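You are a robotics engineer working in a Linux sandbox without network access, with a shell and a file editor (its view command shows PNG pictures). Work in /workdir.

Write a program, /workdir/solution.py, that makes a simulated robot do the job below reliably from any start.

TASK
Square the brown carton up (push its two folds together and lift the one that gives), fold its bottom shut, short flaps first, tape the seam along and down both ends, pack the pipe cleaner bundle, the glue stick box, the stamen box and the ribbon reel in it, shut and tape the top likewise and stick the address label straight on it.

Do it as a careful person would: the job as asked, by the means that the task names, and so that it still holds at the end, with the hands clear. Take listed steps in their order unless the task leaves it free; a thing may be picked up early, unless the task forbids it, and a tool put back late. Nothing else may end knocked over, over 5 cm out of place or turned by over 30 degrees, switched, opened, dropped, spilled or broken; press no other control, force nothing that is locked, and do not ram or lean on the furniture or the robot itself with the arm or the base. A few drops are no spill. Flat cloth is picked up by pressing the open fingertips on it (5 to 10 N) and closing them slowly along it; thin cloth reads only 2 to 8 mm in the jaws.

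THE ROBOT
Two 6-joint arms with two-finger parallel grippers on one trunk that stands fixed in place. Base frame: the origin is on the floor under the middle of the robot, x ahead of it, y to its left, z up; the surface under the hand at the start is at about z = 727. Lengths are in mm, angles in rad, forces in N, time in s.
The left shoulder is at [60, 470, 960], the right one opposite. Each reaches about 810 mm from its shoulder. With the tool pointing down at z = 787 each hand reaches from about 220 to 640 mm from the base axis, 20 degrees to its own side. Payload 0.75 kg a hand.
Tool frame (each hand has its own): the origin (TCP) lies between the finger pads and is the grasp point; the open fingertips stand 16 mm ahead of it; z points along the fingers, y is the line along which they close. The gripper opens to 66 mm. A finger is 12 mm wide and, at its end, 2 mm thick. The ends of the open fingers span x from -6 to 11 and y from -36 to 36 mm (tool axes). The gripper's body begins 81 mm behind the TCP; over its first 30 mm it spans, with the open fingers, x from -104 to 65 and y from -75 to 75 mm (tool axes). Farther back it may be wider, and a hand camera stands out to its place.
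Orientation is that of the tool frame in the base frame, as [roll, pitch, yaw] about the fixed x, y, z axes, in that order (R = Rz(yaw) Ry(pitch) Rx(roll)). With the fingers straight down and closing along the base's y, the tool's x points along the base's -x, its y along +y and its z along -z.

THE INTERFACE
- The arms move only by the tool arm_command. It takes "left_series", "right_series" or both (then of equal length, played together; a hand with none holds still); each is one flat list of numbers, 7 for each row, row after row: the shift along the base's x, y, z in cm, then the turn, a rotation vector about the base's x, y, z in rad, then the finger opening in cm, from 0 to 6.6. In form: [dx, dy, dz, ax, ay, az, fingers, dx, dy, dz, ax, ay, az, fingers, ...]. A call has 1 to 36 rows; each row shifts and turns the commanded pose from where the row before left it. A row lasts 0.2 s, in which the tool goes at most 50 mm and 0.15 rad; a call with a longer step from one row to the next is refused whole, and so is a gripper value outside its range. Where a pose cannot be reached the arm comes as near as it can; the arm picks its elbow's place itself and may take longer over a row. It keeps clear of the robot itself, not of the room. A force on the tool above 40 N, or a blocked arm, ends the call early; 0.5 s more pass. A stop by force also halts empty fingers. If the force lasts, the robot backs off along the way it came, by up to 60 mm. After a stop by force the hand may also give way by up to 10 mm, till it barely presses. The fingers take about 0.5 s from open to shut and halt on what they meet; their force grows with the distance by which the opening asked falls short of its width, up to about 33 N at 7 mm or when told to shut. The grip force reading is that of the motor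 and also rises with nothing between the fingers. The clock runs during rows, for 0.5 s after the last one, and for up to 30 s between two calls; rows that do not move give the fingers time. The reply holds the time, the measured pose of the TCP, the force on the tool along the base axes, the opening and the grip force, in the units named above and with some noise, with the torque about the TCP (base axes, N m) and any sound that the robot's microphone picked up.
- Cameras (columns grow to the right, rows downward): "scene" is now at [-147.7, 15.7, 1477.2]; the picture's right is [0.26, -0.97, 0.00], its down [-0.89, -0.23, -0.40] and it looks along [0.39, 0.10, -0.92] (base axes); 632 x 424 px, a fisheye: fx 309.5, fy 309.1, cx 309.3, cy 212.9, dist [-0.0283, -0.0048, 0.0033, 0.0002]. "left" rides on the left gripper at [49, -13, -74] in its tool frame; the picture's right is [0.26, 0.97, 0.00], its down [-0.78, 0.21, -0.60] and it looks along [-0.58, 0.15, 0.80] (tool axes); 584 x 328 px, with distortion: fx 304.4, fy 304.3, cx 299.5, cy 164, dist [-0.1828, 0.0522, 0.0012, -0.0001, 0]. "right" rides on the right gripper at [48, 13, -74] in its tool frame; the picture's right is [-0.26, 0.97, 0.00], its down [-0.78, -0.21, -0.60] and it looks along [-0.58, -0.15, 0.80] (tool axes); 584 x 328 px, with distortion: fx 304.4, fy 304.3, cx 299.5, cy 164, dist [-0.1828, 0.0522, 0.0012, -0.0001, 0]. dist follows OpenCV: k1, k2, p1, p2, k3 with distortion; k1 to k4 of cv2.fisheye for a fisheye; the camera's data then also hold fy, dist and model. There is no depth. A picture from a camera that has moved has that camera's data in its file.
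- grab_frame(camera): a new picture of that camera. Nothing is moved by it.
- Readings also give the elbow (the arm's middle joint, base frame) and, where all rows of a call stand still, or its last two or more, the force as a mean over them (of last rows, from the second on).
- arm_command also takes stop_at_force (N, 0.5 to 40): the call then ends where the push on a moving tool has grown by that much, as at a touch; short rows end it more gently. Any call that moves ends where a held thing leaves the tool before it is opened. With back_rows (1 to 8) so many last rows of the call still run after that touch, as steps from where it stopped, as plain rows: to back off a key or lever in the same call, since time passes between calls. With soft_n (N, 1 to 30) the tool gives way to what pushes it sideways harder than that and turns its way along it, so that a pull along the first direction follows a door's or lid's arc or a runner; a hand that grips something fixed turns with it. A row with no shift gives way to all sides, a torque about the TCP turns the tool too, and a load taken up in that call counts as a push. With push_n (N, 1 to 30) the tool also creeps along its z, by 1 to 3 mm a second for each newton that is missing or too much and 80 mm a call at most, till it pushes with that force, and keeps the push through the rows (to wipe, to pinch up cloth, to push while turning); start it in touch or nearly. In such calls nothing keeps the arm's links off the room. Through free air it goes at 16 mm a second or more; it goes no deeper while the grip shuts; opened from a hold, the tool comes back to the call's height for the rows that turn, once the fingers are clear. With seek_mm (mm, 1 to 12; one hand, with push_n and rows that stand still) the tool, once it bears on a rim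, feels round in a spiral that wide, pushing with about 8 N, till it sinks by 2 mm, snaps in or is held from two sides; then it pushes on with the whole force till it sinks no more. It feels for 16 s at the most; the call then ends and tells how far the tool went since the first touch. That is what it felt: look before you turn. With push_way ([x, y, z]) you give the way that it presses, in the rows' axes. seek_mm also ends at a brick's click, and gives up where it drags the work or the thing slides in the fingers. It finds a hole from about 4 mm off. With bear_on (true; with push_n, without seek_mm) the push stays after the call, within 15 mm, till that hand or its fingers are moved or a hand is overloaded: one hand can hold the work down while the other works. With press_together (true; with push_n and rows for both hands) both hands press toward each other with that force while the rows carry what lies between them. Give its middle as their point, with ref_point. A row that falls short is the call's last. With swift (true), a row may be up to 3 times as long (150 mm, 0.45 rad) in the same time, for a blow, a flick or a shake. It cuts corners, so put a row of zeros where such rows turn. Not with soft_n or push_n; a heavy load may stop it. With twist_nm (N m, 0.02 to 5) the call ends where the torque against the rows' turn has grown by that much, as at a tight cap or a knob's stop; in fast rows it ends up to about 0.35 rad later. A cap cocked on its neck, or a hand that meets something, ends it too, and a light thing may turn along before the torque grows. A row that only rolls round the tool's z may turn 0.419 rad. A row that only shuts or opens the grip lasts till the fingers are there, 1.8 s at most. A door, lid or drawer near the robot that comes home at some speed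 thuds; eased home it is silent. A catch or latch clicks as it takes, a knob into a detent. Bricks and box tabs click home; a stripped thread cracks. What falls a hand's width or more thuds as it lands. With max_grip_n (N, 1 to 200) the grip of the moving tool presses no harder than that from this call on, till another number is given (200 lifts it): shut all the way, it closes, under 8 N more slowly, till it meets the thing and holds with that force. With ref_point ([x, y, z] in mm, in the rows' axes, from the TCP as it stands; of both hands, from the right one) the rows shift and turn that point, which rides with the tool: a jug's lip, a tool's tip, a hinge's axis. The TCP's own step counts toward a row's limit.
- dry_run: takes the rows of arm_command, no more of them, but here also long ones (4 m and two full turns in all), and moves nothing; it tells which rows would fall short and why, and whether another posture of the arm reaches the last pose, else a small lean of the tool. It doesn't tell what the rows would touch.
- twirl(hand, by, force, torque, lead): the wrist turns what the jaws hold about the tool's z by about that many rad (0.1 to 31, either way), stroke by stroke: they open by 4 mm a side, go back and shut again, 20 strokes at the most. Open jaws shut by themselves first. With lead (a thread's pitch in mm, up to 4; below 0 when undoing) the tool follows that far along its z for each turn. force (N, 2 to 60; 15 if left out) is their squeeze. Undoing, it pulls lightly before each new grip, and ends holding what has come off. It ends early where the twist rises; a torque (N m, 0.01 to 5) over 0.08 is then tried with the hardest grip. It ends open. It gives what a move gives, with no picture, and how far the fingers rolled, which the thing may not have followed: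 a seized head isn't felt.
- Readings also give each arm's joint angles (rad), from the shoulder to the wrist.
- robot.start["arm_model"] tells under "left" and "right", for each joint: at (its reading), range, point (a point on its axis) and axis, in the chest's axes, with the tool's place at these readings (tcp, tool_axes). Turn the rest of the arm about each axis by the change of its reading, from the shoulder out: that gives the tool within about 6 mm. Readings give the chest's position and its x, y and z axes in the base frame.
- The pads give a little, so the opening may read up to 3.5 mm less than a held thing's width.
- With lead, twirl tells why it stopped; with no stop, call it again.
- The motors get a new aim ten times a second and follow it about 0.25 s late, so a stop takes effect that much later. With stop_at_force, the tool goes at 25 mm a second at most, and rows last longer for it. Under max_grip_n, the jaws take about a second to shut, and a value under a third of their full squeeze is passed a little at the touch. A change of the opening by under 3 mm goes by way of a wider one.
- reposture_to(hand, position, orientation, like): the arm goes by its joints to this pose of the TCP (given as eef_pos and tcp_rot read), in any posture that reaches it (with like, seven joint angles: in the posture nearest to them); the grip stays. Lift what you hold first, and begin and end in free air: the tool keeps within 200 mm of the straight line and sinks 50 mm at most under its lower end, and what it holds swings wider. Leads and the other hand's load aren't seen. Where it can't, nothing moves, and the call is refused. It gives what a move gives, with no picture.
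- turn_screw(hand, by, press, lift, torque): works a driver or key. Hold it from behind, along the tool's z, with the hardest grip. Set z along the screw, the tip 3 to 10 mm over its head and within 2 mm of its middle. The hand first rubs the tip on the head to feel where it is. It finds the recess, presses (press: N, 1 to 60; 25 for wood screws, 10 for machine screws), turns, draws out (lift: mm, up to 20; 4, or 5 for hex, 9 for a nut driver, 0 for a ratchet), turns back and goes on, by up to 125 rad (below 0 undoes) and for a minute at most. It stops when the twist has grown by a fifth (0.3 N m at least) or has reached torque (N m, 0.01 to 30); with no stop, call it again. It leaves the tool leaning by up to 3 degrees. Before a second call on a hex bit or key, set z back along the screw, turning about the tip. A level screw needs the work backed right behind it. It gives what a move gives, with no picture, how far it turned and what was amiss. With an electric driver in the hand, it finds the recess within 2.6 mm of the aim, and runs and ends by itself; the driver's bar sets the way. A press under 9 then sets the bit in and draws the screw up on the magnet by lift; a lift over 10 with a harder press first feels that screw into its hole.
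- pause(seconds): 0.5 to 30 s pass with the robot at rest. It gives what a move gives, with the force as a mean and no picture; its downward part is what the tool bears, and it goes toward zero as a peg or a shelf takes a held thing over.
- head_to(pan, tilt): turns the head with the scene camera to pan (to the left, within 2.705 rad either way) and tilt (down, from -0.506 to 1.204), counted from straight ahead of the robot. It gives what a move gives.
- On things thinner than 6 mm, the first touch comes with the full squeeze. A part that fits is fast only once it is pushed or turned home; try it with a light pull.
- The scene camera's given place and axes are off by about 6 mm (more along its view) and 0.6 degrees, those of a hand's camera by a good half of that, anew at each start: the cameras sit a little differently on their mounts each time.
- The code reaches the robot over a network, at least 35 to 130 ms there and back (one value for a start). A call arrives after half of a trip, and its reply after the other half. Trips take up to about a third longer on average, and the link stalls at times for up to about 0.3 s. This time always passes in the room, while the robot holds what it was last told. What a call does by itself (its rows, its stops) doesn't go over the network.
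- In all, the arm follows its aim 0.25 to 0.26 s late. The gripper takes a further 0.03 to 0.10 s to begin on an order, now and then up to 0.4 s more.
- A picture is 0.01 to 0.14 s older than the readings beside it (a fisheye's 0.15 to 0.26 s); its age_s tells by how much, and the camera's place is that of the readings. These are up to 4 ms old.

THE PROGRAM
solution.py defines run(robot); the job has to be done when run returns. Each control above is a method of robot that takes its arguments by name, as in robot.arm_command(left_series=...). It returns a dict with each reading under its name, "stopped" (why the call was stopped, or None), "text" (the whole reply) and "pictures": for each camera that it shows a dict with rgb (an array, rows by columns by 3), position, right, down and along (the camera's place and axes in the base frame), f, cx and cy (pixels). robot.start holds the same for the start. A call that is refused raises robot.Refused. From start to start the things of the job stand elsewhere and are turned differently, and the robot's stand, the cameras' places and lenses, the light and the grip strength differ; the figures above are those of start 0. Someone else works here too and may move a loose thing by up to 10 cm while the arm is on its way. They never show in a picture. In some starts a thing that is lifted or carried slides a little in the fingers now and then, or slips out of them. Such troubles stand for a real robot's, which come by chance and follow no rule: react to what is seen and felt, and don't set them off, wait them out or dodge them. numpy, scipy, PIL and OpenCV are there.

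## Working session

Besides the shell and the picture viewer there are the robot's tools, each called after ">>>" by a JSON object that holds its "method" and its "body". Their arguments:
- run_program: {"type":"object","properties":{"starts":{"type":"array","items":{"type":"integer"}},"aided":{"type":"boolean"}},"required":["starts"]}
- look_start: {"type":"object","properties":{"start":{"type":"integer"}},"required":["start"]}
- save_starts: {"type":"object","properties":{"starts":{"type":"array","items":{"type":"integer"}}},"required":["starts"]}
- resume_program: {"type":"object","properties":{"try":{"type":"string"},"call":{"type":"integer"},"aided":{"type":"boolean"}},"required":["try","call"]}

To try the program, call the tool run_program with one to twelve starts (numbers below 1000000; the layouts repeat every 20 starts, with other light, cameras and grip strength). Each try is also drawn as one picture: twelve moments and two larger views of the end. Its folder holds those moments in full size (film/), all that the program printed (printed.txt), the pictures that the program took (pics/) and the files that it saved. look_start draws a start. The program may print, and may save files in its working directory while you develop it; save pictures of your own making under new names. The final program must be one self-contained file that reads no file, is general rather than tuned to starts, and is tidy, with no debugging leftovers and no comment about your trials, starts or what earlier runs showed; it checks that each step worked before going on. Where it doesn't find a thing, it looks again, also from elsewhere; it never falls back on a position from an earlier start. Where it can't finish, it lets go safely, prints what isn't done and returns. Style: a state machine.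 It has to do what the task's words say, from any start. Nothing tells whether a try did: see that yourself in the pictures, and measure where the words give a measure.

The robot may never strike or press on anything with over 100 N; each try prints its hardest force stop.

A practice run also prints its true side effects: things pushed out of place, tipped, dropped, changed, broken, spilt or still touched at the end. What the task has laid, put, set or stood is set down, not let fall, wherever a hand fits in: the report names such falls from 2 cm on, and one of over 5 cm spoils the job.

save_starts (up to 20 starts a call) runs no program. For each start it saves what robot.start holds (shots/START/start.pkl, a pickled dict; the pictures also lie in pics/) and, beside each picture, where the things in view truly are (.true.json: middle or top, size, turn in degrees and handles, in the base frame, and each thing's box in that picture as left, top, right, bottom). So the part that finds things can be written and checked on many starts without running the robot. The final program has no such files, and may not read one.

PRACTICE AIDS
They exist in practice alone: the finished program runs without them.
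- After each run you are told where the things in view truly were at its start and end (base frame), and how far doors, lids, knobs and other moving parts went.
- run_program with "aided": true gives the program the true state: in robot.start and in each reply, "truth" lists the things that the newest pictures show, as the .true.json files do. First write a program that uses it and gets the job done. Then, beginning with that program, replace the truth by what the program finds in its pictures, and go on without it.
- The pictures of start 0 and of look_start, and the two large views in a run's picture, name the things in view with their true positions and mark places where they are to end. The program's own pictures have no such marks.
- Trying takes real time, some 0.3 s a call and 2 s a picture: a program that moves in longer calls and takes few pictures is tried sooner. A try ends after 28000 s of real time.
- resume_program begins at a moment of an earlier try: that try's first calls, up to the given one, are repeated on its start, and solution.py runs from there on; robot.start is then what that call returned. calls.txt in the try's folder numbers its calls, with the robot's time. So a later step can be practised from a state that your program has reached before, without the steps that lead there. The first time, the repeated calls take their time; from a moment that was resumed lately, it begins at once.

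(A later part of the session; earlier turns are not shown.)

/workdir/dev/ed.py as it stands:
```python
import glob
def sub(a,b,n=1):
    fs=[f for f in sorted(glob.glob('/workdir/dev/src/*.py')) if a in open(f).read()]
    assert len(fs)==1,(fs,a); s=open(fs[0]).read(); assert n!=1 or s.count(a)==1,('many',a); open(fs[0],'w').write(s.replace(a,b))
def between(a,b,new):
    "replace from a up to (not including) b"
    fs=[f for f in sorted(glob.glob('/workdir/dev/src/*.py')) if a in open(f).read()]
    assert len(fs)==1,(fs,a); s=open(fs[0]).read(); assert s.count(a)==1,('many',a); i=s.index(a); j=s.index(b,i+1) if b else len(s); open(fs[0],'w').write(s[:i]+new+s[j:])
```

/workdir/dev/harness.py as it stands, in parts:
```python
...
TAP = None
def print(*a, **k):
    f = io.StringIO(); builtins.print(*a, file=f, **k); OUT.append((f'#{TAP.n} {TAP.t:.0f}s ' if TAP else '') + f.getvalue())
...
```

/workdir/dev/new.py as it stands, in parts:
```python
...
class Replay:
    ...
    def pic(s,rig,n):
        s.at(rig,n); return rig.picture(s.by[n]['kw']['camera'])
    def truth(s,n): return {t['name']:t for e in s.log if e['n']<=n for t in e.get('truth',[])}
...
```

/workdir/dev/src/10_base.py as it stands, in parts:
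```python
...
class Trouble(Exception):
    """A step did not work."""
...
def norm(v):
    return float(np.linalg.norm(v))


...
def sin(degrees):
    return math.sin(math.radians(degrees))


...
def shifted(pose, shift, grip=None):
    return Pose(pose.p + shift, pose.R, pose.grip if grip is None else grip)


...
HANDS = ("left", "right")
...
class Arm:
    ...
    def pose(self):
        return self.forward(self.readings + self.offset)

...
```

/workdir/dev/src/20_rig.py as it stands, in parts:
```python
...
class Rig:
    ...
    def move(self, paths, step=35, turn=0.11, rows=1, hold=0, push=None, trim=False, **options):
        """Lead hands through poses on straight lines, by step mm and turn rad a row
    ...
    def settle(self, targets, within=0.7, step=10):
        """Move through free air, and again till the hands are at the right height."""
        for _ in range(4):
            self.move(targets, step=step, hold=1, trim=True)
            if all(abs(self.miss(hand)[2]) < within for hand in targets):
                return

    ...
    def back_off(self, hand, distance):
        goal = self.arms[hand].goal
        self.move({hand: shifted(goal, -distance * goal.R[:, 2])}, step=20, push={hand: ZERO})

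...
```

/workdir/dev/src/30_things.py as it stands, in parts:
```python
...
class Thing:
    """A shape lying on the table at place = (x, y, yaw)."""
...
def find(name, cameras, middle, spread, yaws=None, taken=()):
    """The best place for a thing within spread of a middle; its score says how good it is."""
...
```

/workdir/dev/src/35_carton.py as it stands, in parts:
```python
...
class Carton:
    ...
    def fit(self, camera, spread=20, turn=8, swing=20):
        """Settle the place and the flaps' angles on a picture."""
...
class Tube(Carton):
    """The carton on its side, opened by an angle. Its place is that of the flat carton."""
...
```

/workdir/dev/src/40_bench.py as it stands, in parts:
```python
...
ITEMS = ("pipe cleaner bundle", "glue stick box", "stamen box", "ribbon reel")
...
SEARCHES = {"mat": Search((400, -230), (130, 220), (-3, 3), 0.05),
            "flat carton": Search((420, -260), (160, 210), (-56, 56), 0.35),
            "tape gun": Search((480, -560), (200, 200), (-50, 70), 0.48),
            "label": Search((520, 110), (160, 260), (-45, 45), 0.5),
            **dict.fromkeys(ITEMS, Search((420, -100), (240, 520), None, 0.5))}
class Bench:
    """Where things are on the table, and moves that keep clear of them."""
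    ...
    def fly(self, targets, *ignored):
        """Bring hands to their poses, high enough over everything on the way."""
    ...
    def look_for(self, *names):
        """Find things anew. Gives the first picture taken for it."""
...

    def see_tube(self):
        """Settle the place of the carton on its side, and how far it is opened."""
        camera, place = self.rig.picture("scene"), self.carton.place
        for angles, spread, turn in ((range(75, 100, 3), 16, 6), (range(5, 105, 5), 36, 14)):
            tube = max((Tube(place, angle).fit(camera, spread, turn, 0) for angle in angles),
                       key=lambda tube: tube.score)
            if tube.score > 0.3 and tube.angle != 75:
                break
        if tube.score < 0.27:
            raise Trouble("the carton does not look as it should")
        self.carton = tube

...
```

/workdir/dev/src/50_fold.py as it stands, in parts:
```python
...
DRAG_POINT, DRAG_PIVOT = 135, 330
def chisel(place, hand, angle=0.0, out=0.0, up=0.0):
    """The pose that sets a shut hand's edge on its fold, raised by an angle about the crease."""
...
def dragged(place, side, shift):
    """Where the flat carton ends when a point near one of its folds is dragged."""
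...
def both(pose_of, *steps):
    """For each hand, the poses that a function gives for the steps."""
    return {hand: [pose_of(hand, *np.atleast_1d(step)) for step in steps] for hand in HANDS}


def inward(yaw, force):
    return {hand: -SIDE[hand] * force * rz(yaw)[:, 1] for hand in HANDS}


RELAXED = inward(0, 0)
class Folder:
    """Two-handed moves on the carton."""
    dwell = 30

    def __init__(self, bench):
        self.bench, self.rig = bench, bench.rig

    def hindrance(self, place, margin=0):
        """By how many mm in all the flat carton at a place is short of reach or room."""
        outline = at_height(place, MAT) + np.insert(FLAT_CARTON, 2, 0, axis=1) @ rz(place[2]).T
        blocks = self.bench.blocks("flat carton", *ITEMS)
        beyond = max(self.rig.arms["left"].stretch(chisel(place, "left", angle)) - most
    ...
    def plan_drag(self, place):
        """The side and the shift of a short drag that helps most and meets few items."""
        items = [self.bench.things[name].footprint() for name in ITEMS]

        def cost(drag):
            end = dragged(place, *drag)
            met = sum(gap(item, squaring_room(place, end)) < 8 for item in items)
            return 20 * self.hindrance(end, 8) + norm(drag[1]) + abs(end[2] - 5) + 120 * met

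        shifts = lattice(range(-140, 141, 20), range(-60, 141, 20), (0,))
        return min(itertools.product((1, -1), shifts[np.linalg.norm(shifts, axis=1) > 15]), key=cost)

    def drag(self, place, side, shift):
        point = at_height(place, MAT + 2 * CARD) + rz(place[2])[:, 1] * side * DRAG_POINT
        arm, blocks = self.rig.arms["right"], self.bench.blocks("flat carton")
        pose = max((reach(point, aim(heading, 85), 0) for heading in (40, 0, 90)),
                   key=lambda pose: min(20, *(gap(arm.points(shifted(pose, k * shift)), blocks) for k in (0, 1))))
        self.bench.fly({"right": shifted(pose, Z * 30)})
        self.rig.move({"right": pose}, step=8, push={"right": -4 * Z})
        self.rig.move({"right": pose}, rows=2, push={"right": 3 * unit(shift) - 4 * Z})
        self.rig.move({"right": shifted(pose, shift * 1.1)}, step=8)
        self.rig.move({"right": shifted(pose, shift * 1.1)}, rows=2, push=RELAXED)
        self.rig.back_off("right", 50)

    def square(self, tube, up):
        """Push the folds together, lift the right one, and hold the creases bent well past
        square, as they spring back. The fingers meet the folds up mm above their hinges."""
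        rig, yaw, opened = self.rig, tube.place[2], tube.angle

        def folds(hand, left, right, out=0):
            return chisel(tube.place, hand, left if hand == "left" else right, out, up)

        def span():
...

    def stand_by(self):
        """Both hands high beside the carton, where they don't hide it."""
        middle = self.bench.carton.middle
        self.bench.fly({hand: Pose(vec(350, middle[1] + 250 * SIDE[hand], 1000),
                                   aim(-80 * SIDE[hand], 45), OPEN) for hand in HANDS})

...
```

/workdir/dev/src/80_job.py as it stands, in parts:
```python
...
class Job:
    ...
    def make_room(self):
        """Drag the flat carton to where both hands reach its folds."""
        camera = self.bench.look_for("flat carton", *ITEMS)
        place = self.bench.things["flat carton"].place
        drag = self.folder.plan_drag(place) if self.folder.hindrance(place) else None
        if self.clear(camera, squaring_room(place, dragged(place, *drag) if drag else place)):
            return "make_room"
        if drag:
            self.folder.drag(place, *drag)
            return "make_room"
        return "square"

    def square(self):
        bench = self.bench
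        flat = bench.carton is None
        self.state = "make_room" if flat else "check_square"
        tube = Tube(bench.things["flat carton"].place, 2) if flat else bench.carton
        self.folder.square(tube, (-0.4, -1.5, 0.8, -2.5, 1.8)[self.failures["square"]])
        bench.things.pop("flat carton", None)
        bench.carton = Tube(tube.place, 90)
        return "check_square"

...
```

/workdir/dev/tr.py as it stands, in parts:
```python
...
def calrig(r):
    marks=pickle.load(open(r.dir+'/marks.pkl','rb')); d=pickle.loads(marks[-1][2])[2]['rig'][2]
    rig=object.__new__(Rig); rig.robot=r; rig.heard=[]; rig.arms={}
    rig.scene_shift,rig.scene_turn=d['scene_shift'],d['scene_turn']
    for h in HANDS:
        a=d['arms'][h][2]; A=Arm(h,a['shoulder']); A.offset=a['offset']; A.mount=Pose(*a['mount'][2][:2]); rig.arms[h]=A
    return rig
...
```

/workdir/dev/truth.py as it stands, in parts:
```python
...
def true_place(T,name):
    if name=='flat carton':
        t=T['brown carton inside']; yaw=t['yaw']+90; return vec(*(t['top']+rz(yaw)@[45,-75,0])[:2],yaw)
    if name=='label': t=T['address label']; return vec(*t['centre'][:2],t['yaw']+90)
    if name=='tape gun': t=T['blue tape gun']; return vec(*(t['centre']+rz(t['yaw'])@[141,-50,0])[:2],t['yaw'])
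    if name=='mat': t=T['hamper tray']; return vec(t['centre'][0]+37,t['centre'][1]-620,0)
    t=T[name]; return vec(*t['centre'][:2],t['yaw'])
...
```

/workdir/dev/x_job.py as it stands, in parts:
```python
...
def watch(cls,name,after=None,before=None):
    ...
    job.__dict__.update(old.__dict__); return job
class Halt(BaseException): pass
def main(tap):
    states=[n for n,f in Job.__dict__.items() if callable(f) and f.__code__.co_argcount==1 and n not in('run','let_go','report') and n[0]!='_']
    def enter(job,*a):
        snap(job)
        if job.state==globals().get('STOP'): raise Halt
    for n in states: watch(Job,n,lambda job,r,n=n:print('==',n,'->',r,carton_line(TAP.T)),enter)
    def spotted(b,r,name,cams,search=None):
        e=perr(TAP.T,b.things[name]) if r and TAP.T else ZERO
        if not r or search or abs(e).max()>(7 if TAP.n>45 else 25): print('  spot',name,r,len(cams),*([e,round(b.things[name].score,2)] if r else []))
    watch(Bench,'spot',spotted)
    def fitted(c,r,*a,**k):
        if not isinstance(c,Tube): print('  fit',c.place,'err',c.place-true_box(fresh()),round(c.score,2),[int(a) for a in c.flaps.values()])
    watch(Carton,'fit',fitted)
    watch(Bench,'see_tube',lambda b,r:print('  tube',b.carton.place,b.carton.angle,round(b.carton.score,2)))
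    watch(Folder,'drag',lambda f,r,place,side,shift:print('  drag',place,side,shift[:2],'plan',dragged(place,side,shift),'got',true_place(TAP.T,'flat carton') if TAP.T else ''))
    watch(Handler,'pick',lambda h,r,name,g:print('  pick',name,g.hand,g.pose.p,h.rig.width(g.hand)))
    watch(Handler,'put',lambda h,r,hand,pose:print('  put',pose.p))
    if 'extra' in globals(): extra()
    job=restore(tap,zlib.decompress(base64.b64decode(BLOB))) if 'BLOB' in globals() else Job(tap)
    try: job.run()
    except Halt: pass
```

```bash
cd /workdir/dev; python3 tr.py 035_start16 42 51; echo; python3 tr.py 035_start7 57 59;  python3 tr.py 035_start7 78 80; python3 tr.py 035_start7 94 103; python3 tr.py 035_start7 107 113
```

```text
 42   76 L[444.8  1.8 727.8] F[-5 4 1] w0 R[421.1 -361.7 733.6] F[-3 -1 2] w0 C[ 386 -102  805] y-4 t0 lw=2
 43   78 L[444.7  2.4 726.9] F[-2 15 4] w0 R[420.9 -361.2 734.1] F[-4 -13  1] w0 C[ 385 -102  805] y-4 t0 lw=2
 44   80 L[444.4  1.5 727.4] F[-2 15 2] w0 R[421.2 -360.1 749.4] F[3 -12 -4] w0 C[ 385 -102  805] y-4 t0 lw=7
 45   84 L[444.  0.9 727.1] F[-4 16 4] w0 R[427.5 -291.6 858.2] F[0 -6 3] w0 C[ 385 -105  806] y-3 t0 lw=59
 46   85 L[441.  -4. 728.5] F[0 2 -1] w0 R[429.5 -253.5 877.2] F[-3 -3 1] w0 C[ 383 -112  807] y-2 t0 lw=78
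 47   93 L[430. -90.2 896.2] F[-2 4 1] w0 R[428. -212.9 878.2] F[-4 -4 0] w0 C[ 376 -178  871] y-3 t0 lw=135
 48   97 L[430. -90.3 896.4] F[0 4 0] w0 R[428.5 -212.7 877.9] F[-3 -4 0] w0 C[ 377 -178  872] y-3 t0 lw=135
 49  100 L[439.8 -13.9 793.2] F[-1 1 2] w0 R[428.3 -239.3 876. ] F[4 1 -1] w0 C[ 376 -169  855] y-3 t0 lw=69
 50  102 L[445.6  0.6 732.2] F[-4 4 2] w0 R[431.7 -215.6 878.9] F[-4 -2 1] w0 C[ 377 -150  859] y-2 t0 lw=64
 51  105 L[446.7 42.3 768.7] F[4 -3 -3] w0 R[430.1 -264.8 877.8] F[4 2 -2] w0 C[ 377 -157  858] y-2 t0 lw=64

 57  112 L[346. -131.7 728.4] F[-4 7 2] w0 R[365.5 -493.3 732.3] F[3 -2 -4] w0 C[ 358 -237  729] y3 t0 lw=2
 58  113 L[348.7 -133.  727.9] F[-4 19 3] w0 R[363.3 -493.3 735. ] F[2 -14  0] w0 C[ 358 -238  729] y3 t0 lw=2
 59  115 L[349. -133.5 728.6] F[-2 19 4] w0 R[362.8 -492.8 750.3] F[3 -15 -3] w0 C[ 358 -238  734] y3 t3 lw=2
 78  154 L[361.1 -121.5 727.9] F[-3 6 2] w0 R[377.1 -484.3 731.1] F[4 -2 -3] w0 C[ 370 -227  729] y3 t0 lw=2
 79  156 L[363.1 -123.4 728.6] F[-4 20 5] w0 R[375.1 -483.4 732.8] F[3 -15 -1] w0 C[ 371 -228  729] y2 t0 lw=2
 80  158 L[362.6 -124.1 728.3] F[-3 18 4] w0 R[375. -482.8 750. ] F[4 -14 -3] w0 C[ 371 -228  734] y2 t3 lw=2
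 94  186 L[366.6 -129.4 728.7] F[-5 7 2] w0 R[379.2 -493.1 733.3] F[4 -2 -4] w0 C[ 378 -236  729] y2 t0 lw=2
 95  188 L[369.1 -130.9 728.3] F[-4 20 5] w0 R[376.9 -491.7 735.1] F[3 -16  1] w0 C[ 379 -236  729] y2 t0 lw=2
 96  190 L[368.8 -130.5 726.9] F[-3 19 4] w0 R[377.6 -491.1 752.3] F[4 -16 -3] w0 C[ 379 -236  734] y2 t3 lw=2
 97  194 L[368.2 -132.1 728. ] F[1 7 4] w0 R[376.5 -424.4 857.2] F[3 -7 5] w0 C[ 379 -238  729] y2 t0 lw=58
 98  196 L[366.5 -131.2 727.3] F[-2 7 1] w0 R[374. -385.  874.4] F[3 -3 3] w0 C[ 378 -238  730] y2 t0 lw=75
 99  204 L[379.4 -209.  893.8] F[-6 18 1] w0 R[378.4 -359.2 879.9] F[1 -11 -2] w0 C[ 389 -270  815] y-4 t54 lw=135
100  208 L[379.5 -209.2 893.2] F[-4 17 1] w0 R[378.4 -359.2 879.9] F[0 -11 -2] w0 C[ 389 -270  815] y-4 t54 lw=135
101  211 L[362.7 -142.6 793.7] F[0 0 0] w0 R[374.4 -371.6 878.2] F[-1 1 1] w0 C[ 378 -242  764] y2 t19 lw=99
102  213 L[371. -124.8 729.1] F[-4 8 1] w0 R[375.8 -349.2 881.2] F[0 -2 -2] w0 C[ 385 -254  732] y-1 t1 lw=96
103  216 L[365.3 -87.9 765.9] F[5 -6 -4] w0 R[376.4 -394.9 882.7] F[-3 1 -1] w0 C[ 385 -255  729] y-1 t0 lw=91
107  226 L[381.8 -114.9 761.4] F[-4 6 2] w0 R[374.7 -390.  912.1] F[-3 1 0] w0 C[ 385 -255  729] y-1 t0 lw=91
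108  227 L[383.8 -117.7 760.1] F[-5 6 1] w0 R[375. -390.2 910.5] F[-3 0 0] w0 C[ 385 -255  729] y-1 t0 lw=91
109  229 L[381.9 -127.5 729.5] F[-5 7 3] w0 R[376.3 -383.1 881.4] F[1 1 1] w0 C[ 385 -255  729] y-1 t0 lw=91
110  230 L[387. -143.  727.4] F[-7 15 3] w0 R[375.9 -367.4 878.4] F[-1 -4 3] w0 C[ 389 -284  729] y-1 t0 lw=100
111  232 L[382.8 -149.3 729.4] F[1 5 1] w0 R[375.4 -361.  878.5] F[-1 -5 1] w0 C[ 386 -319  740] y0 t0 lw=116
112  238 L[360.6 -241.5 899.5] F[-5 7 -1] w0 R[375.3 -357.9 884.9] F[-2 0 1] w0 C[ 393 -336  729] y-4 t0 lw=90
113  241 L[364.3 -194.2 879.3] F[-1 4 2] w0 R[374.2 -386.4 878.7] F[0 0 1] w0 C[ 394 -337  729] y-4 t0 lw=106
```

```bash
cd /workdir/dev; python3 tr.py 035_start0 45 50;  python3 tr.py 035_start0 61 67 | cut -c1-8,45-; ./pr 035_start0 130 | grep spot | head -5; ./pr 034_start0 130 | grep -E "drag|spot"|head
```

```text
 45   90 L[224.6 528.8 1035.2] F[2 0 -1] w66 R[408.1 -176.6 762.4] F[-4 -3 2] w0 C[ 378 -227  729] y-33 t0 lw=2
 46   92 L[224.7 529. 1035.8] F[1 0 -2] w66 R[410.5 -175.7 736.6] F[-5 -5 15] w0 C[ 379 -226  729] y-33 t0 lw=2
 47   93 L[224.7 529. 1035.8] F[1 1 -1] w66 R[412.3 -171.6 737. ] F[-3 -5 10] w0 C[ 381 -222  729] y-33 t0 lw=2
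 48   97 L[224.7 529. 1036. ] F[0 0 0] w66 R[415. -42.8 736.9] F[-4 -9 8] w0 C[ 378 -116  729] y-32 t0 lw=2
 49   98 L[224.7 529. 1036. ] F[1 0 -1] w66 R[413.9 -43. 736.5] F[-4 -5 3] w0 C[ 377 -117  729] y-32 t0 lw=2
 50   99 L[225.  529.1 1036.6] F[1 0 -1] w66 R[411. -46.3 783.1] F[5 6 -2] w0 C[ 376 -117  729] y-32 t0 lw=2
 61  131R[201.7 -340.2 839.1] F[0 1 3] w0 C[ 311 -162  729] y-32 t0 lw=2
 62  132R[201.3 -339.4 793.3] F[2 -1 2] w0 C[ 311 -162  729] y-32 t0 lw=2
 63  133R[201.6 -339.2 792.4] F[1 0 2] w0 C[ 311 -162  729] y-32 t0 lw=2
 64  134 R[205.9 -339.5 791.3] F[0 1 1] w0 C[ 311 -162  729] y-32 t0 lw=2
 65  138 R[359.8 -362.7 791.9] F[-5 0 1] w0 C[ 311 -162  729] y-32 t0 lw=2
 66  139R[357.3 -361.8 791.4] F[-1 -1 0] w0 C[ 311 -162  729] y-32 t0 lw=2
 67  141R[355.3 -365.9 840.6] F[-1 0 -3] w0 C[ 311 -162  729] y-32 t0 lw=2
#3 6s   spot glue stick box False 1
#32 64s   spot pipe cleaner bundle True 1 [-2.7  1.1  0.3] 0.62
#52 104s   spot flat carton True 1 [123.6 -35.9  28.7] 0.43
#3 6s   spot glue stick box False 1
#30 55s   spot glue stick box False 1
#36 76s   spot pipe cleaner bundle True 1 [-1.8 -0.2  0.3] 0.64
#48 97s   spot glue stick box False 1
#57 122s   drag [ 338.2 -289.   -32.4] 1 [  0. 120.] plan [ 357.7 -179.2  -23. ] got [ 343.  -185.4  -29. ]
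#59 129s   spot glue stick box False 1
#68 153s   drag [ 342.9 -186.2  -28.2] -1 [ 60. -60.] plan [ 373.7 -234.7  -14.8] got [ 391.1 -237.6  -19. ]
#70 160s   spot glue stick box False 1
#79 183s   drag [ 391.1 -237.3  -19.1] 1 [-60.   0.] plan [ 354.2 -243.1   -9. ] got [ 345.7 -239.1   -9. ]
#81 190s   spot glue stick box False 1
```

```bash
cd /workdir/dev; export OMP_NUM_THREADS=1; cat > /tmp/e.py <<'E'
exec(open('/workdir/dev/ed.py').read())
between('    def square(self, tube, up):','    def stand_by(self)','''    def square(self, tube, nudge):
        """Push the folds together, lift the right one, and hold the creases bent well past
        square, as they spring back. nudge sets the fingers higher on the folds."""
        rig, yaw, opened = self.rig, tube.place[2], tube.angle
        ups = {"left": nudge + 1.5 + 1.5 * (opened > 12), "right": nudge - 6 * (opened > 12)}

        def folds(hand, left, right, up=0, out=0):
            angle = left if hand == "left" else right
            return chisel(tube.place, hand, angle, out, ups[hand] + up * (angle > 0))

        def span():
            left, right = (arm.pose() for arm in rig.arms.values())
            return norm(left.p - right.p + 16 * (left.R - right.R)[:, 2])

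        def give_up(angle, why):
            rig.move(both(folds, (0, angle), (0, opened), (0, opened, 0, 15)), step=10, push=RELAXED)
            raise Trouble(why)

        self.bench.fly({hand: shifted(folds(hand, 0, opened, 0, 12 + opened / 5), 30 * Z) for hand in HANDS},
                       "flat carton")
        rig.settle(both(folds, (0, opened, 0, 10 + opened / 8)), 1)
        rig.move(both(folds, (0, opened)), step=4)
        if opened < 24:
            rig.move(both(folds, (0, opened)), rows=5, push=inward(yaw, 9))
            flat = span()
            if flat < 340:
                give_up(opened, "a finger slipped past its fold")
            rig.move(both(folds, (0, opened + 6)), step=2)
            rig.move(both(folds, (0, 30, 4)), step=6, push=inward(yaw, 7))
            if span() > flat - 3:
                give_up(15, "the carton stayed flat")
        if opened < 50:
            rig.move(both(folds, (0, 45, 6), (0, 58, 8)), step=8, push=inward(yaw, 3))
        rig.move(both(folds, (0, max(opened + 3, 70), 6)), rows=3, step=8, push=inward(yaw, 2.5))
        rig.move(both(folds, (15, 72, 4), (30, 73, 4), (43, 78, 3), (56, 84, 2)), step=10, hold=30)
        rig.move(both(folds, (43, 78, 2), (30, 75, 2), (18, 75, 1)), step=10, push=inward(yaw, 0.5))
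        rig.move(both(folds, (9, 82), (1, 88)), step=8, push=RELAXED)
        rig.move({"left": [folds("left", 1, 0, 0, 20), folds("left", 12, 0, 0, 45)],
                  "right": folds("right", 0, 88, 0, 50)}, step=10)

''')
sub('    dwell = 30\n','')
sub("(-0.4, -1.5, 0.8, -2.5, 1.8)","(0, 1, -1, 2, -2)")
sub('''    def see_tube(self):''','''    def see_flat(self, camera):
        """Settle the flat carton's place by its edges, as its colour is much like the table's."""
        flat = self.things["flat carton"]
        guesses = (flat.place, find(flat.name, [camera], *SEARCHES[flat.name][:3]).place)
        tube = max((Tube(place, 2).fit(camera, 32, 12, 0) for place in guesses), key=lambda tube: tube.score)
        if tube.score < 0.2:
            raise Trouble("cannot find the flat carton")
        flat.place = tube.place
        return flat.place

    def see_tube(self):''')
sub('''        camera = self.bench.look_for("flat carton", *ITEMS)
        place = self.bench.things["flat carton"].place
        drag = self.folder.plan_drag(place) if self.folder.hindrance(place) else None
''','''        camera = self.bench.look_for(*ITEMS)
        place = self.bench.see_flat(camera)
        if self.done["make_room"] > 14:
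            return "square"
        drag = self.folder.plan_drag(place) if self.folder.hindrance(place) else None
''')
sub('''        self.rig.back_off("right", 50)
''','''        self.bench.things["flat carton"].place = dragged(place, side, shift)
        self.rig.back_off("right", 50)
''')
sub('''        return min(itertools.product((1, -1), shifts''','''        sides = [side for side in (1, -1) if place[0] - side * sin(place[2]) * DRAG_POINT > min(255, place[0] - 1)]
        return min(itertools.product(sides, shifts''')
E
python3 /tmp/e.py; sed -n '/^def find/,/^def refine/p' src/30_things.py | head -40
python3 - <<'E'
s=open('/workdir/dev/bld').read()
s=s.replace("    if a.startswith('stop=')","    if a.startswith(('fails=','tmax=')): s+='\\n'+a.upper()+'\\n'\n    if a.startswith('stop=')"); open('/workdir/dev/bld','w').write(s)
s=open('/workdir/dev/x_job.py').read()
s=s.replace("if job.state==globals().get('STOP'): raise Halt","if job.state==globals().get('STOP') or sum(job.failures.values())>=globals().get('FAILS',99)+F0[0] or TAP.t>globals().get('TMAX',2500): raise Halt")
s=s.replace("    try: job.run()","    F0[0]=sum(job.failures.values())\n    try: job.run()").replace("class Halt","F0=[0]\nclass Halt")
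s=s.replace("    watch(Folder,'drag'","    watch(Bench,'see_flat',lambda b,r,c:print('  flat',r,'err',r-true_place(TAP.T,'flat carton')))\n    watch(Folder,'drag'")
open('/workdir/dev/x_job.py','w').write(s)
E
sed -i 's/^Bench.see_tube=.*/Bench.see_tube=Bench.see_carton; Bench.see_flat=lambda b,c:b.things["flat carton"].place/' mock3.py
cat > t6.py <<'E'
exec(open('/workdir/dev/tr.py').read().split("if __name__")[0])
for run,ns in (('035_start0',(30,52,60)),('034_start0',(59,70,81)),('035_start7',(30,52)),('034_start1',(30,)),('034_start6',(30,)),('035_start4',(30,))):
    r=Replay(run); rig=calrig(r); b=Bench(rig)
    for n in ns:
        n=max(k for k,c in r.frames if k<=n and c=='scene'); cam=r.pic(rig,n); tp=true_place(r.truth(n),'flat carton')
        b.things['flat carton']=Thing('flat carton',tp+(22,-15,9)); t0=time.time(); p=b.see_flat(cam); print(run,n,tp,p-tp,round(Tube(p,2).fit(cam,1,1,0).score,2),round(time.time()-t0,1))
E
python3 t6.py
```

```text
def find(name, cameras, middle, spread, yaws=None, taken=()):
    """The best place for a thing within spread of a middle; its score says how good it is."""
    thing = Thing(name)
    spots = lattice(*(np.arange(m - s, m + s + 1, 7) for m, s in zip(middle, np.broadcast_to(spread, 2))))
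    spots = spots[gaps(np.insert(spots, 2, TABLE, axis=1), taken) > 5]
    if not len(spots):
        return thing
    part = thing.shape.parts[0]
    anchor = part.outline.mean(0) @ (1, 1j)
    if name not in ("mat", "flat carton"):
        near = spots[:, None] + np.vstack([disc(15)[::5], disc(35)[::3]])
        near = np.dstack([near, np.full(near.shape[:2], TABLE + np.max(part.high))])
        amount = sum(sample(c.colour(part.colours), c.project(near)).mean(1) for c in cameras)
        spots = spots[amount >= min(0.15, amount.max())]
    first, last = yaws or (0, thing.shape.period)
    best = -math.inf
    for yaw in np.arange(first, last + 1, 700 / thing.radius):
        back = anchor * np.exp(1j * math.radians(yaw))
        places = np.column_stack([spots - (back.real, back.imag), np.full(len(spots), yaw)])
        scores = sum(thing.match(camera, places, 7) for camera in cameras)
        if scores.max() > best:
            best, thing.place = scores.max(), places[scores.argmax()]
    return refine(thing, cameras)


# ------------------------------------------------------------- calibration

Shot = namedtuple("Shot", "name camera readings")
ARM_DOUBT = vec(0.015, 0.015, 0.015, 0.015, 0.04, 0.08, 3, 3, 3, 0.005, 0.005, 0.005)
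SCENE_DOUBT = vec(6, 6, 10, 0.01, 0.01, 0.01)
FINGER_CORNERS = np.array([(7.1, -33.4, 16.2), (7.1, 33.4, 16.2)])


def fingertips(cameras, mount):
    """The pixels of the open fingers' corners, which stay put while all else moves."""
    mean = np.mean([camera.rgb[..., 0] for camera in cameras], axis=0).astype(np.uint8)
    pixels = []
    for inward, guess in zip((1, -1), cameras[0].placed(*mount[:2]).project(FINGER_CORNERS)):
        u, v = guess.astype(int) - 32
        dark = cv2.threshold(mean[v:v + 76, u:u + 64], 0, 1, cv2.THRESH_BINARY_INV | cv2.THRESH_OTSU)[1]
035_start0 30 [ 336.9 -290.4  -33. ] [ 0.  -2.5  0.5] 0.4 2.2
035_start0 52 [ 337.4 -180.4  -32. ] [-1. -3.  0.] 0.42 1.8
035_start0 60 [ 271.4 -225.4  -32. ] [ 1.  -3.   0.2] 0.4 2.1
034_start0 59 [ 343.  -185.4  -29. ] [ 0.  -2.5  0.8] 0.42 2.2
034_start0 70 [ 391.1 -237.6  -19. ] [-0.5 -2.3 -0.3] 0.39 2.2
034_start0 81 [ 345.7 -239.1   -9. ] [ 0.  -2.5  0. ] 0.42 2.3
035_start7 30 [ 404.6 -377.    12. ] [-6.5 -7.  -0.8] 0.44 2.5
035_start7 52 [ 362.9 -312.5    3. ] [-3.5 -4.8 -0.3] 0.46 1.7
034_start1 30 [ 481.6 -344.9  -20. ] [-1.2 -1.7  0.9] 0.39 2.2
034_start6 30 [ 438.9 -323.3   -6. ] [-10.    0.5   0. ] 0.4 2.2
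035_start4 30 [ 452.  -175.6   17. ] [ 2.  -2.3  0.6] 0.43 2.0
```

```bash
cd /workdir/dev; export OMP_NUM_THREADS=1; python3 mock3.py 16 0 14 | cut -c1-260; ./bld fails=2 tmax=500
```

```text
16: t=220 calls=84 pics=27 cpu=6 drag-1[-20 0]>[ 421 -180 -3]
0: t=274 calls=110 pics=31 cpu=9 pipe>[370 175 0] drag1[ 0 120]>[ 356 -181 -23] drag-1[ 40 -40]>[ 377 -214 -14] drag1[-40 0]>[ 352 -217 -7]
14: t=245 calls=96 pics=29 cpu=8 pipe>[400 85 180] drag-1[20 40]>[ 351 -291 -7]
```

>>> {"method": "run_program", "body": {"starts": [16,4,7,0], "aided": true}}

```text
start 16: the program ran to its end; ended at 196 s after 80 calls; force stops 0; side effects: none; picture: runs/036_start16/film.png
truly, at the start (base frame, mm): brown carton middle [433.0, -105.0, 729.0], turned -90.0 degrees; pipe cleaner bundle middle [383.0, 82.0, 737.0], turned 0.0 degrees; brown carton inside top [388.0, -105.0, 805.0], turned -90.0 degrees; glue stick box middle [363.0, 155.0, 734.0], turned -2.0 degrees; stamen box middle [376.0, 247.0, 739.0], turned -163.0 degrees; ribbon reel middle [488.0, 140.0, 737.0], turned 92.0 degrees; address label middle [556.0, 145.0, 800.0], turned -90.0 degrees; brown carton front bottom flap middle [344.0, -105.0, 729.0], turned to 0.0 degrees (shut 90.0, open 0.0); brown carton back bottom flap middle [344.0, -255.0, 738.0], turned to 0.0 degrees (shut 90.0, open 0.0); brown carton left bottom flap middle [348.0, -75.0, 735.0], turned to 0.0 degrees (shut 90.0, open 0.0); brown carton back wall middle [433.0, -255.0, 738.0], turned to 178.0 degrees (shut 90.0, open 0.0); brown carton left wall middle [433.0, -75.0, 735.0], turned to 2.0 degrees (shut 90.0, open 0.0); brown carton front top flap middle [522.0, -105.0, 729.0], turned to 0.0 degrees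 (shut 90.0, open 0.0); brown carton back top flap middle [522.0, -255.0, 738.0], turned to 0.0 degrees (shut 90.0, open 0.0); brown carton left top flap middle [518.0, -75.0, 735.0], turned to 0.0 degrees (shut 90.0, open 0.0); label feeder middle [594.0, 145.0, 762.0], turned -90.0 degrees
truly, at the end (base frame, mm): brown carton middle [430.0, -164.0, 729.0], turned -91.0 degrees; pipe cleaner bundle middle [383.0, 82.0, 737.0], turned 0.0 degrees; brown carton inside top [385.0, -163.0, 805.0], turned -91.0 degrees; glue stick box middle [363.0, 155.0, 734.0], turned -2.0 degrees; stamen box middle [376.0, 247.0, 739.0], turned -163.0 degrees; ribbon reel middle [488.0, 140.0, 737.0], turned 92.0 degrees; address label middle [556.0, 145.0, 800.0], turned -90.0 degrees; brown carton right bottom flap middle [343.0, -266.0, 806.0], turned to 0.0 degrees (shut 90.0, open 0.0); brown carton right wall middle [428.0, -268.0, 806.0], turned to 92.3 degrees (shut 90.0, open 0.0); brown carton back bottom flap middle [341.0, -156.0, 882.0], turned to 0.0 degrees (shut 90.0, open 0.0); brown carton back wall middle [430.0, -158.0, 882.0], turned to 87.7 degrees (shut 90.0, open 0.0); brown carton right top flap middle [513.0, -269.0, 806.0], turned to 0.0 degrees (shut 90.0, open 0.0); brown carton left bottom flap middle [347.0, -53.0, 806.0], turned to 0.0 degrees (shut 90.0, open 0.0); brown carton back top flap middle [519.0, -160.0, 882.0], turned to 0.0 degrees (shut 90.0, open 0.0); blue tape gun middle [462.0, -511.0, 754.0], turned 10.0 degrees; brown carton left wall middle [432.0, -54.0, 806.0], turned to 92.3 degrees (shut 90.0, open 0.0)
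truly, parts that move: brown carton front bottom flap turns from 90 (shut) to 0 (open) degrees: 0 at the start, 0 to 0.1 on the way, 0.1 at the end; brown carton back bottom flap turns from 90 (shut) to 0 (open) degrees: 0 at the start, 0 to 0 on the way, 0 at the end; brown carton left bottom flap turns from 90 (shut) to 0 (open) degrees: 0 at the start, 0 to 0 on the way, 0 at the end; brown carton back wall turns from 90 (shut) to 0 (open) degrees: 178 at the start, 45 to 178 on the way, 87.7 at the end; brown carton left wall turns from 90 (shut) to 0 (open) degrees: 2 at the start, 2 to 135 on the way, 92.3 at the end; brown carton front top flap turns from 90 (shut) to 0 (open) degrees: 0 at the start, 0 to 0.4 on the way, 0.4 at the end; brown carton back top flap turns from 90 (shut) to 0 (open) degrees: 0 at the start, 0 to 0 on the way, 0 at the end; brown carton left top flap turns from 90 (shut) to 0 (open) degrees: 0 at the start, 0 to 0 on the way, 0 at the end

start 4: the program ran to its end; ended at 235 s after 106 calls; force stops 0; side effects: none; picture: runs/036_start4/film.png
truly, at the start (base frame, mm): brown carton middle [430.0, -104.0, 729.0], turned -73.0 degrees; pipe cleaner bundle middle [432.0, 141.0, 737.0], turned 11.0 degrees; brown carton inside top [387.0, -117.0, 805.0], turned -73.0 degrees; glue stick box middle [475.0, 232.0, 734.0], turned 160.0 degrees; stamen box middle [318.0, 282.0, 739.0], turned 150.0 degrees; ribbon reel middle [311.0, 202.0, 737.0], turned 91.0 degrees; address label middle [590.0, 221.0, 800.0], turned -87.0 degrees; brown carton left bottom flap middle [339.0, -100.0, 735.0], turned to 0.0 degrees (shut 90.0, open 0.0); brown carton front bottom flap middle [345.0, -130.0, 729.0],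 turned to 0.0 degrees (shut 90.0, open 0.0); brown carton left wall middle [421.0, -75.0, 735.0], turned to 2.0 degrees (shut 90.0, open 0.0); brown carton back bottom flap middle [389.0, -273.0, 738.0], turned to 0.0 degrees (shut 90.0, open 0.0); label feeder middle [628.0, 223.0, 762.0], turned -87.0 degrees; brown carton left top flap middle [502.0, -50.0, 735.0], turned to 0.0 degrees (shut 90.0, open 0.0); brown carton back wall middle [474.0, -247.0, 738.0], turned to 178.0 degrees (shut 90.0, open 0.0); brown carton front top flap middle [514.0, -77.0, 729.0], turned to 0.0 degrees (shut 90.0, open 0.0); hamper tray middle [416.0, 490.0, 740.0], turned -90.0 degrees
truly, at the end (base frame, mm): brown carton middle [386.0, -14.0, 729.0], turned -72.0 degrees; pipe cleaner bundle middle [432.0, 141.0, 737.0], turned 11.0 degrees; brown carton inside top [344.0, -27.0, 805.0], turned -72.0 degrees; glue stick box middle [475.0, 232.0, 734.0], turned 160.0 degrees; stamen box middle [318.0, 282.0, 739.0], turned 150.0 degrees; ribbon reel middle [311.0, 202.0, 737.0], turned 91.0 degrees; address label middle [590.0, 221.0, 800.0], turned -87.0 degrees; brown carton left wall middle [367.0, 46.0, 792.0], turned to 53.8 degrees (shut 90.0, open 0.0); brown carton left top flap middle [448.0, 72.0, 792.0], turned to 0.0 degrees (shut 90.0, open 0.0); brown carton left bottom flap middle [286.0, 20.0, 792.0], turned to 0.0 degrees (shut 90.0, open 0.0); brown carton back wall middle [413.0, -98.0, 854.0], turned to 126.2 degrees (shut 90.0, open 0.0); blue tape gun middle [430.0, -465.0, 754.0], turned 11.0 degrees; brown carton back top flap middle [498.0, -71.0, 854.0], turned to 0.0 degrees (shut 90.0, open 0.0); brown carton back bottom flap middle [328.0, -125.0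, 853.0], turned to 1.5 degrees (shut 90.0, open 0.0); brown carton front top flap middle [471.0, 14.0, 729.0], turned to 0.2 degrees (shut 90.0, open 0.0); brown carton front bottom flap middle [301.0, -41.0, 729.0], turned to 0.3 degrees (shut 90.0, open 0.0)
truly, parts that move: brown carton left bottom flap turns from 90 (shut) to 0 (open) degrees: 0 at the start, 0 to 0 on the way, 0 at the end; brown carton front bottom flap turns from 90 (shut) to 0 (open) degrees: 0 at the start, 0 to 0.3 on the way, 0.3 at the end; brown carton left wall turns from 90 (shut) to 0 (open) degrees: 2 at the start, 2 to 135 on the way, 53.8 at the end; brown carton back bottom flap turns from 90 (shut) to 0 (open) degrees: 0 at the start, 0 to 1.7 on the way, 1.5 at the end; brown carton left top flap turns from 90 (shut) to 0 (open) degrees: 0 at the start, 0 to 0 on the way, 0 at the end; brown carton back wall turns from 90 (shut) to 0 (open) degrees: 178 at the start, 45 to 178 on the way, 126.2 at the end; brown carton front top flap turns from 90 (shut) to 0 (open) degrees: 0 at the start, 0 to 0.2 on the way, 0.2 at the end; brown carton back top flap turns from 90 (shut) to 0 (open) degrees: 0 at the start, 0 to 0 on the way, 0 at the end

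start 7: the program ran to its end; ended at 240 s after 102 calls; force stops 0; side effects: none; picture: runs/036_start7/film.png
truly, at the start (base frame, mm): brown carton middle [388.0, -304.0, 729.0], turned -78.0 degrees; pipe cleaner bundle middle [313.0, -68.0, 737.0], turned -3.0 degrees; brown carton inside top [345.0, -313.0, 805.0], turned -78.0 degrees; glue stick box middle [304.0, -11.0, 734.0], turned -1.0 degrees; stamen box middle [291.0, 66.0, 739.0], turned -165.0 degrees; ribbon reel middle [386.0, 75.0, 737.0], turned 41.0 degrees; address label middle [513.0, -22.0, 800.0], turned -87.0 degrees; brown carton back wall middle [418.0, -451.0, 738.0], turned to 178.0 degrees (shut 90.0, open 0.0); label feeder middle [551.0, -20.0, 762.0], turned -87.0 degrees; brown carton back bottom flap middle [331.0, -469.0, 738.0], turned to 0.0 degrees (shut 90.0, open 0.0); brown carton back top flap middle [505.0, -433.0, 738.0], turned to 0.0 degrees (shut 90.0, open 0.0); brown carton left wall middle [382.0, -275.0, 735.0], turned to 2.0 degrees (shut 90.0, open 0.0); brown carton front bottom flap middle [301.0, -322.0, 729.0], turned to 0.0 degrees (shut 90.0, open 0.0); brown carton left bottom flap middle [299.0, -292.0, 735.0], turned to 0.0 degrees (shut 90.0, open 0.0); brown carton front top flap middle [475.0, -286.0, 729.0], turned to 0.0 degrees (shut 90.0, open 0.0); brown carton left top flap middle [466.0, -258.0, 735.0], turned to 0.0 degrees (shut 90.0, open 0.0)
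truly, at the end (base frame, mm): brown carton middle [330.0, -200.0, 729.0], turned -86.0 degrees; pipe cleaner bundle middle [511.0, 88.0, 737.0], turned 0.0 degrees; glue stick box middle [304.0, -11.0, 734.0], turned -1.0 degrees; stamen box middle [291.0, 66.0, 739.0], turned -165.0 degrees; ribbon reel middle [386.0, 75.0, 737.0], turned 41.0 degrees; address label middle [513.0, -22.0, 800.0], turned -87.0 degrees; brown carton right wall middle [338.0, -309.0, 806.0], turned to 88.6 degrees (shut 90.0, open 0.0); brown carton left wall middle [323.0, -95.0, 806.0], turned to 88.6 degrees (shut 90.0, open 0.0); brown carton left top flap middle [408.0, -89.0, 806.0], turned to -1.4 degrees (shut 90.0, open 0.0); brown carton right bottom flap middle [253.0, -314.0, 805.0], turned to 0.0 degrees (shut 90.0, open 0.0); brown carton right top flap middle [423.0, -303.0, 805.0], turned to 0.1 degrees (shut 90.0, open 0.0); brown carton left bottom flap middle [238.0, -101.0, 806.0], turned to 0.0 degrees (shut 90.0, open 0.0); brown carton back wall middle [330.0, -204.0, 882.0], turned to 91.4 degrees (shut 90.0, open 0.0); brown carton back top flap middle [419.0, -198.0, 882.0], turned to 0.0 degrees (shut 90.0, open 0.0); brown carton back bottom flap middle [242.0, -210.0, 882.0], turned to 0.0 degrees (shut 90.0, open 0.0); blue tape gun middle [450.0, -657.0, 754.0], turned 12.0 degrees
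truly, parts that move: brown carton back wall turns from 90 (shut) to 0 (open) degrees: 178 at the start, 45 to 178 on the way, 91.4 at the end; brown carton back bottom flap turns from 90 (shut) to 0 (open) degrees: 0 at the start, 0 to 0 on the way, 0 at the end; brown carton back top flap turns from 90 (shut) to 0 (open) degrees: 0 at the start, 0 to 0 on the way, 0 at the end; brown carton left wall turns from 90 (shut) to 0 (open) degrees: 2 at the start, 2 to 135 on the way, 88.6 at the end; brown carton front bottom flap turns from 90 (shut) to 0 (open) degrees: 0 at the start, 0 to 1.3 on the way, 1.3 at the end; brown carton left bottom flap turns from 90 (shut) to 0 (open) degrees: 0 at the start, 0 to 0 on the way, 0 at the end; brown carton front top flap turns from 90 (shut) to 0 (open) degrees: 0 at the start, 0 to 8 on the way, 1.2 at the end; brown carton left top flap turns from 90 (shut) to 0 (open) degrees: 0 at the start, -1.4 to 0 on the way, -1.4 at the end

start 0: the program ran to its end; ended at 96 s after 48 calls; force stops 1, the hardest at 45 N; side effects: pipe cleaner bundle was let fall 4 cm into its place; picture: runs/036_start0/film.png
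truly, at the start (base frame, mm): pipe cleaner bundle middle [330.0, -2.0, 737.0], turned 11.0 degrees; brown carton inside top [340.0, -203.0, 805.0], turned -123.0 degrees; glue stick box middle [234.0, 61.0, 734.0], turned 0.0 degrees; stamen box middle [258.0, 133.0, 739.0], turned -83.0 degrees; ribbon reel middle [342.0, 101.0, 737.0], turned -41.0 degrees; address label middle [465.0, 23.0, 800.0], turned -96.0 degrees; brown carton left wall middle [394.0, -201.0, 735.0], turned to 2.0 degrees (shut 90.0, open 0.0); brown carton left top flap middle [465.0, -247.0, 735.0], turned to 0.0 degrees (shut 90.0, open 0.0); brown carton left bottom flap middle [322.0, -156.0, 735.0], turned to 0.0 degrees (shut 90.0, open 0.0); brown carton front top flap middle [452.0, -275.0, 729.0], turned to 0.0 degrees (shut 90.0, open 0.0); brown carton front bottom flap middle [303.0, -179.0, 729.0], turned to 0.0 degrees (shut 90.0, open 0.0); brown carton back wall middle [297.0, -353.0, 738.0], turned to 178.0 degrees (shut 90.0, open 0.0); brown carton back top flap middle [372.0, -401.0, 738.0], turned to 0.0 degrees (shut 90.0, open 0.0); brown carton back bottom flap middle [222.0, -305.0, 738.0], turned to 0.0 degrees (shut 90.0, open 0.0); label feeder middle [503.0, 19.0, 762.0], turned -96.0 degrees; carton leaflet middle [689.0, -287.0, 858.0], turned -92.0 degrees
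truly, at the end (base frame, mm): brown carton middle [380.0, -227.0, 729.0], turned -124.0 degrees; pipe cleaner bundle middle [328.0, 0.0, 737.0], turned 12.0 degrees; brown carton inside top [343.0, -202.0, 806.0], turned -124.0 degrees; glue stick box middle [234.0, 61.0, 734.0], turned 0.0 degrees; stamen box middle [258.0, 133.0, 739.0], turned -83.0 degrees; ribbon reel middle [342.0, 101.0, 737.0], turned -41.0 degrees; address label middle [465.0, 23.0, 800.0], turned -96.0 degrees; brown carton right wall middle [280.0, -377.0, 731.0], turned to 2.0 degrees (shut 90.0, open 0.0); brown carton back wall middle [297.0, -352.0, 738.0], turned to 178.0 degrees (shut 90.0, open 0.0); brown carton right top flap middle [350.0, -424.0, 731.0], turned to 0.1 degrees (shut 90.0, open 0.0); brown carton back bottom flap middle [223.0, -302.0, 738.0], turned to 0.0 degrees (shut 90.0, open 0.0); brown carton back top flap middle [370.0, -401.0, 738.0], turned to 0.0 degrees (shut 90.0, open 0.0); brown carton front bottom flap middle [307.0, -178.0, 729.0], turned to -0.0 degrees (shut 90.0, open 0.0); blue tape gun middle [386.0, -610.0, 754.0], turned 6.0 degrees; brown carton left wall middle [397.0, -202.0, 735.0], turned to 2.0 degrees (shut 90.0, open 0.0); brown carton left bottom flap middle [327.0, -155.0, 735.0], turned to 0.0 degrees (shut 90.0, open 0.0)
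truly, parts that move: brown carton left wall turns from 90 (shut) to 0 (open) degrees: 2 at the start, 2 to 2 on the way, 2 at the end; brown carton left top flap turns from 90 (shut) to 0 (open) degrees: 0 at the start, 0 to 0 on the way, 0 at the end; brown carton left bottom flap turns from 90 (shut) to 0 (open) degrees: 0 at the start, 0 to 0 on the way, 0 at the end; brown carton front top flap turns from 90 (shut) to 0 (open) degrees: 0 at the start, 0 to 0 on the way, -0 at the end; brown carton front bottom flap turns from 90 (shut) to 0 (open) degrees: 0 at the start, 0 to 0 on the way, -0 at the end; brown carton back wall turns from 90 (shut) to 0 (open) degrees: 178 at the start, 178 to 178 on the way, 178 at the end; brown carton back top flap turns from 90 (shut) to 0 (open) degrees: 0 at the start, 0 to 0 on the way, 0 at the end; brown carton back bottom flap turns from 90 (shut) to 0 (open) degrees: 0 at the start, 0 to 0 on the way, 0 at the end
```

```bash
cd /workdir/dev; for s in 16 4 7 0; do echo "-- $s"; ./pr 036_start$s 150 | grep -vE "spot|make_room ->|survey|  flat|pick|put|drag" | head -24; done
```

```text
-- 16
#55 113s == square -> check_square lw=83
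#58 118s   tube [ 435.2 -183.7   -3.3] 81 0.45
#58 118s == check_square -> square lw=83
#67 148s == square -> check_square lw=91
#70 153s   tube [ 435.2 -183.7   -3.3] 90 0.0
#70 153s == check_square -> None lw=92
#70 153s check_square: the carton does not look as it should
#76 176s   tube [ 435.2 -183.7   -3.3] 90 0.0
#76 176s == check_square -> None lw=92
#76 176s check_square: the carton does not look as it should
-- 4
#56 108s == square -> None lw=2
#56 108s square: the carton stayed flat
#78 160s == square -> check_square lw=91
#81 165s   tube [ 473.4 -160.7   22.9] 90 0.43
#81 165s == check_square -> stand_up lw=91
#91 191s   tube [ 473.4 -160.7   22.9] 90 0.43
#100 212s == stand_up -> fold_short_flaps lw=48 rw=34
#102 215s   fit [ 355.5 -189.5   -3.8] err [  90.6 -137.4  -21.3] -0.02 [0, 0, 0, 0]
#102 215s   fit [ 445.  -123.5   15. ] err [180.1 -71.4  -2.5] 0.09 [0, 0, 0, 0]
#102 215s == fold_short_flaps -> None lw=54
#102 215s fold_short_flaps: the carton does not look as it should
-- 7
#60 124s == square -> None lw=2
#60 124s square: the carton stayed flat
#80 177s == square -> check_square lw=86
#83 181s   tube [ 365.5 -309.9    5.8] 87 0.43
#83 181s == check_square -> stand_up lw=86
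#87 195s   tube [ 365.5 -309.9    5.8] 87 0.43
#96 216s == stand_up -> fold_short_flaps lw=89
#98 219s   fit [ 366.  -181.    -6.5] err [162.5  31.4 -10.5] 0.13 [0, 0, 0, 0]
#98 219s   fit [ 457.  -193.5   -7.5] err [253.5  18.9 -11.5] 0.24 [0, 0, 0, 0]
#98 219s == fold_short_flaps -> None lw=89
#98 219s fold_short_flaps: the carton does not look as it should
-- 0
#36 72s   TEXT [] stopped in row 5 (left hand): the held thing left the tool; the commanded pose is now the measured one
#36 72s make_room: stopped in row 5 (left hand): the held thing left the tool; the commanded pose is now the measured one
#44 90s   TEXT [] stopped in row 4 (right hand): the force on the tool passed its limit at 45 N (the readings are from after the stop); the commanded 
#44 90s make_room: stopped in row 4 (right hand): the force on the tool passed its limit at 45 N (the readings are from after the stop); the commanded
```

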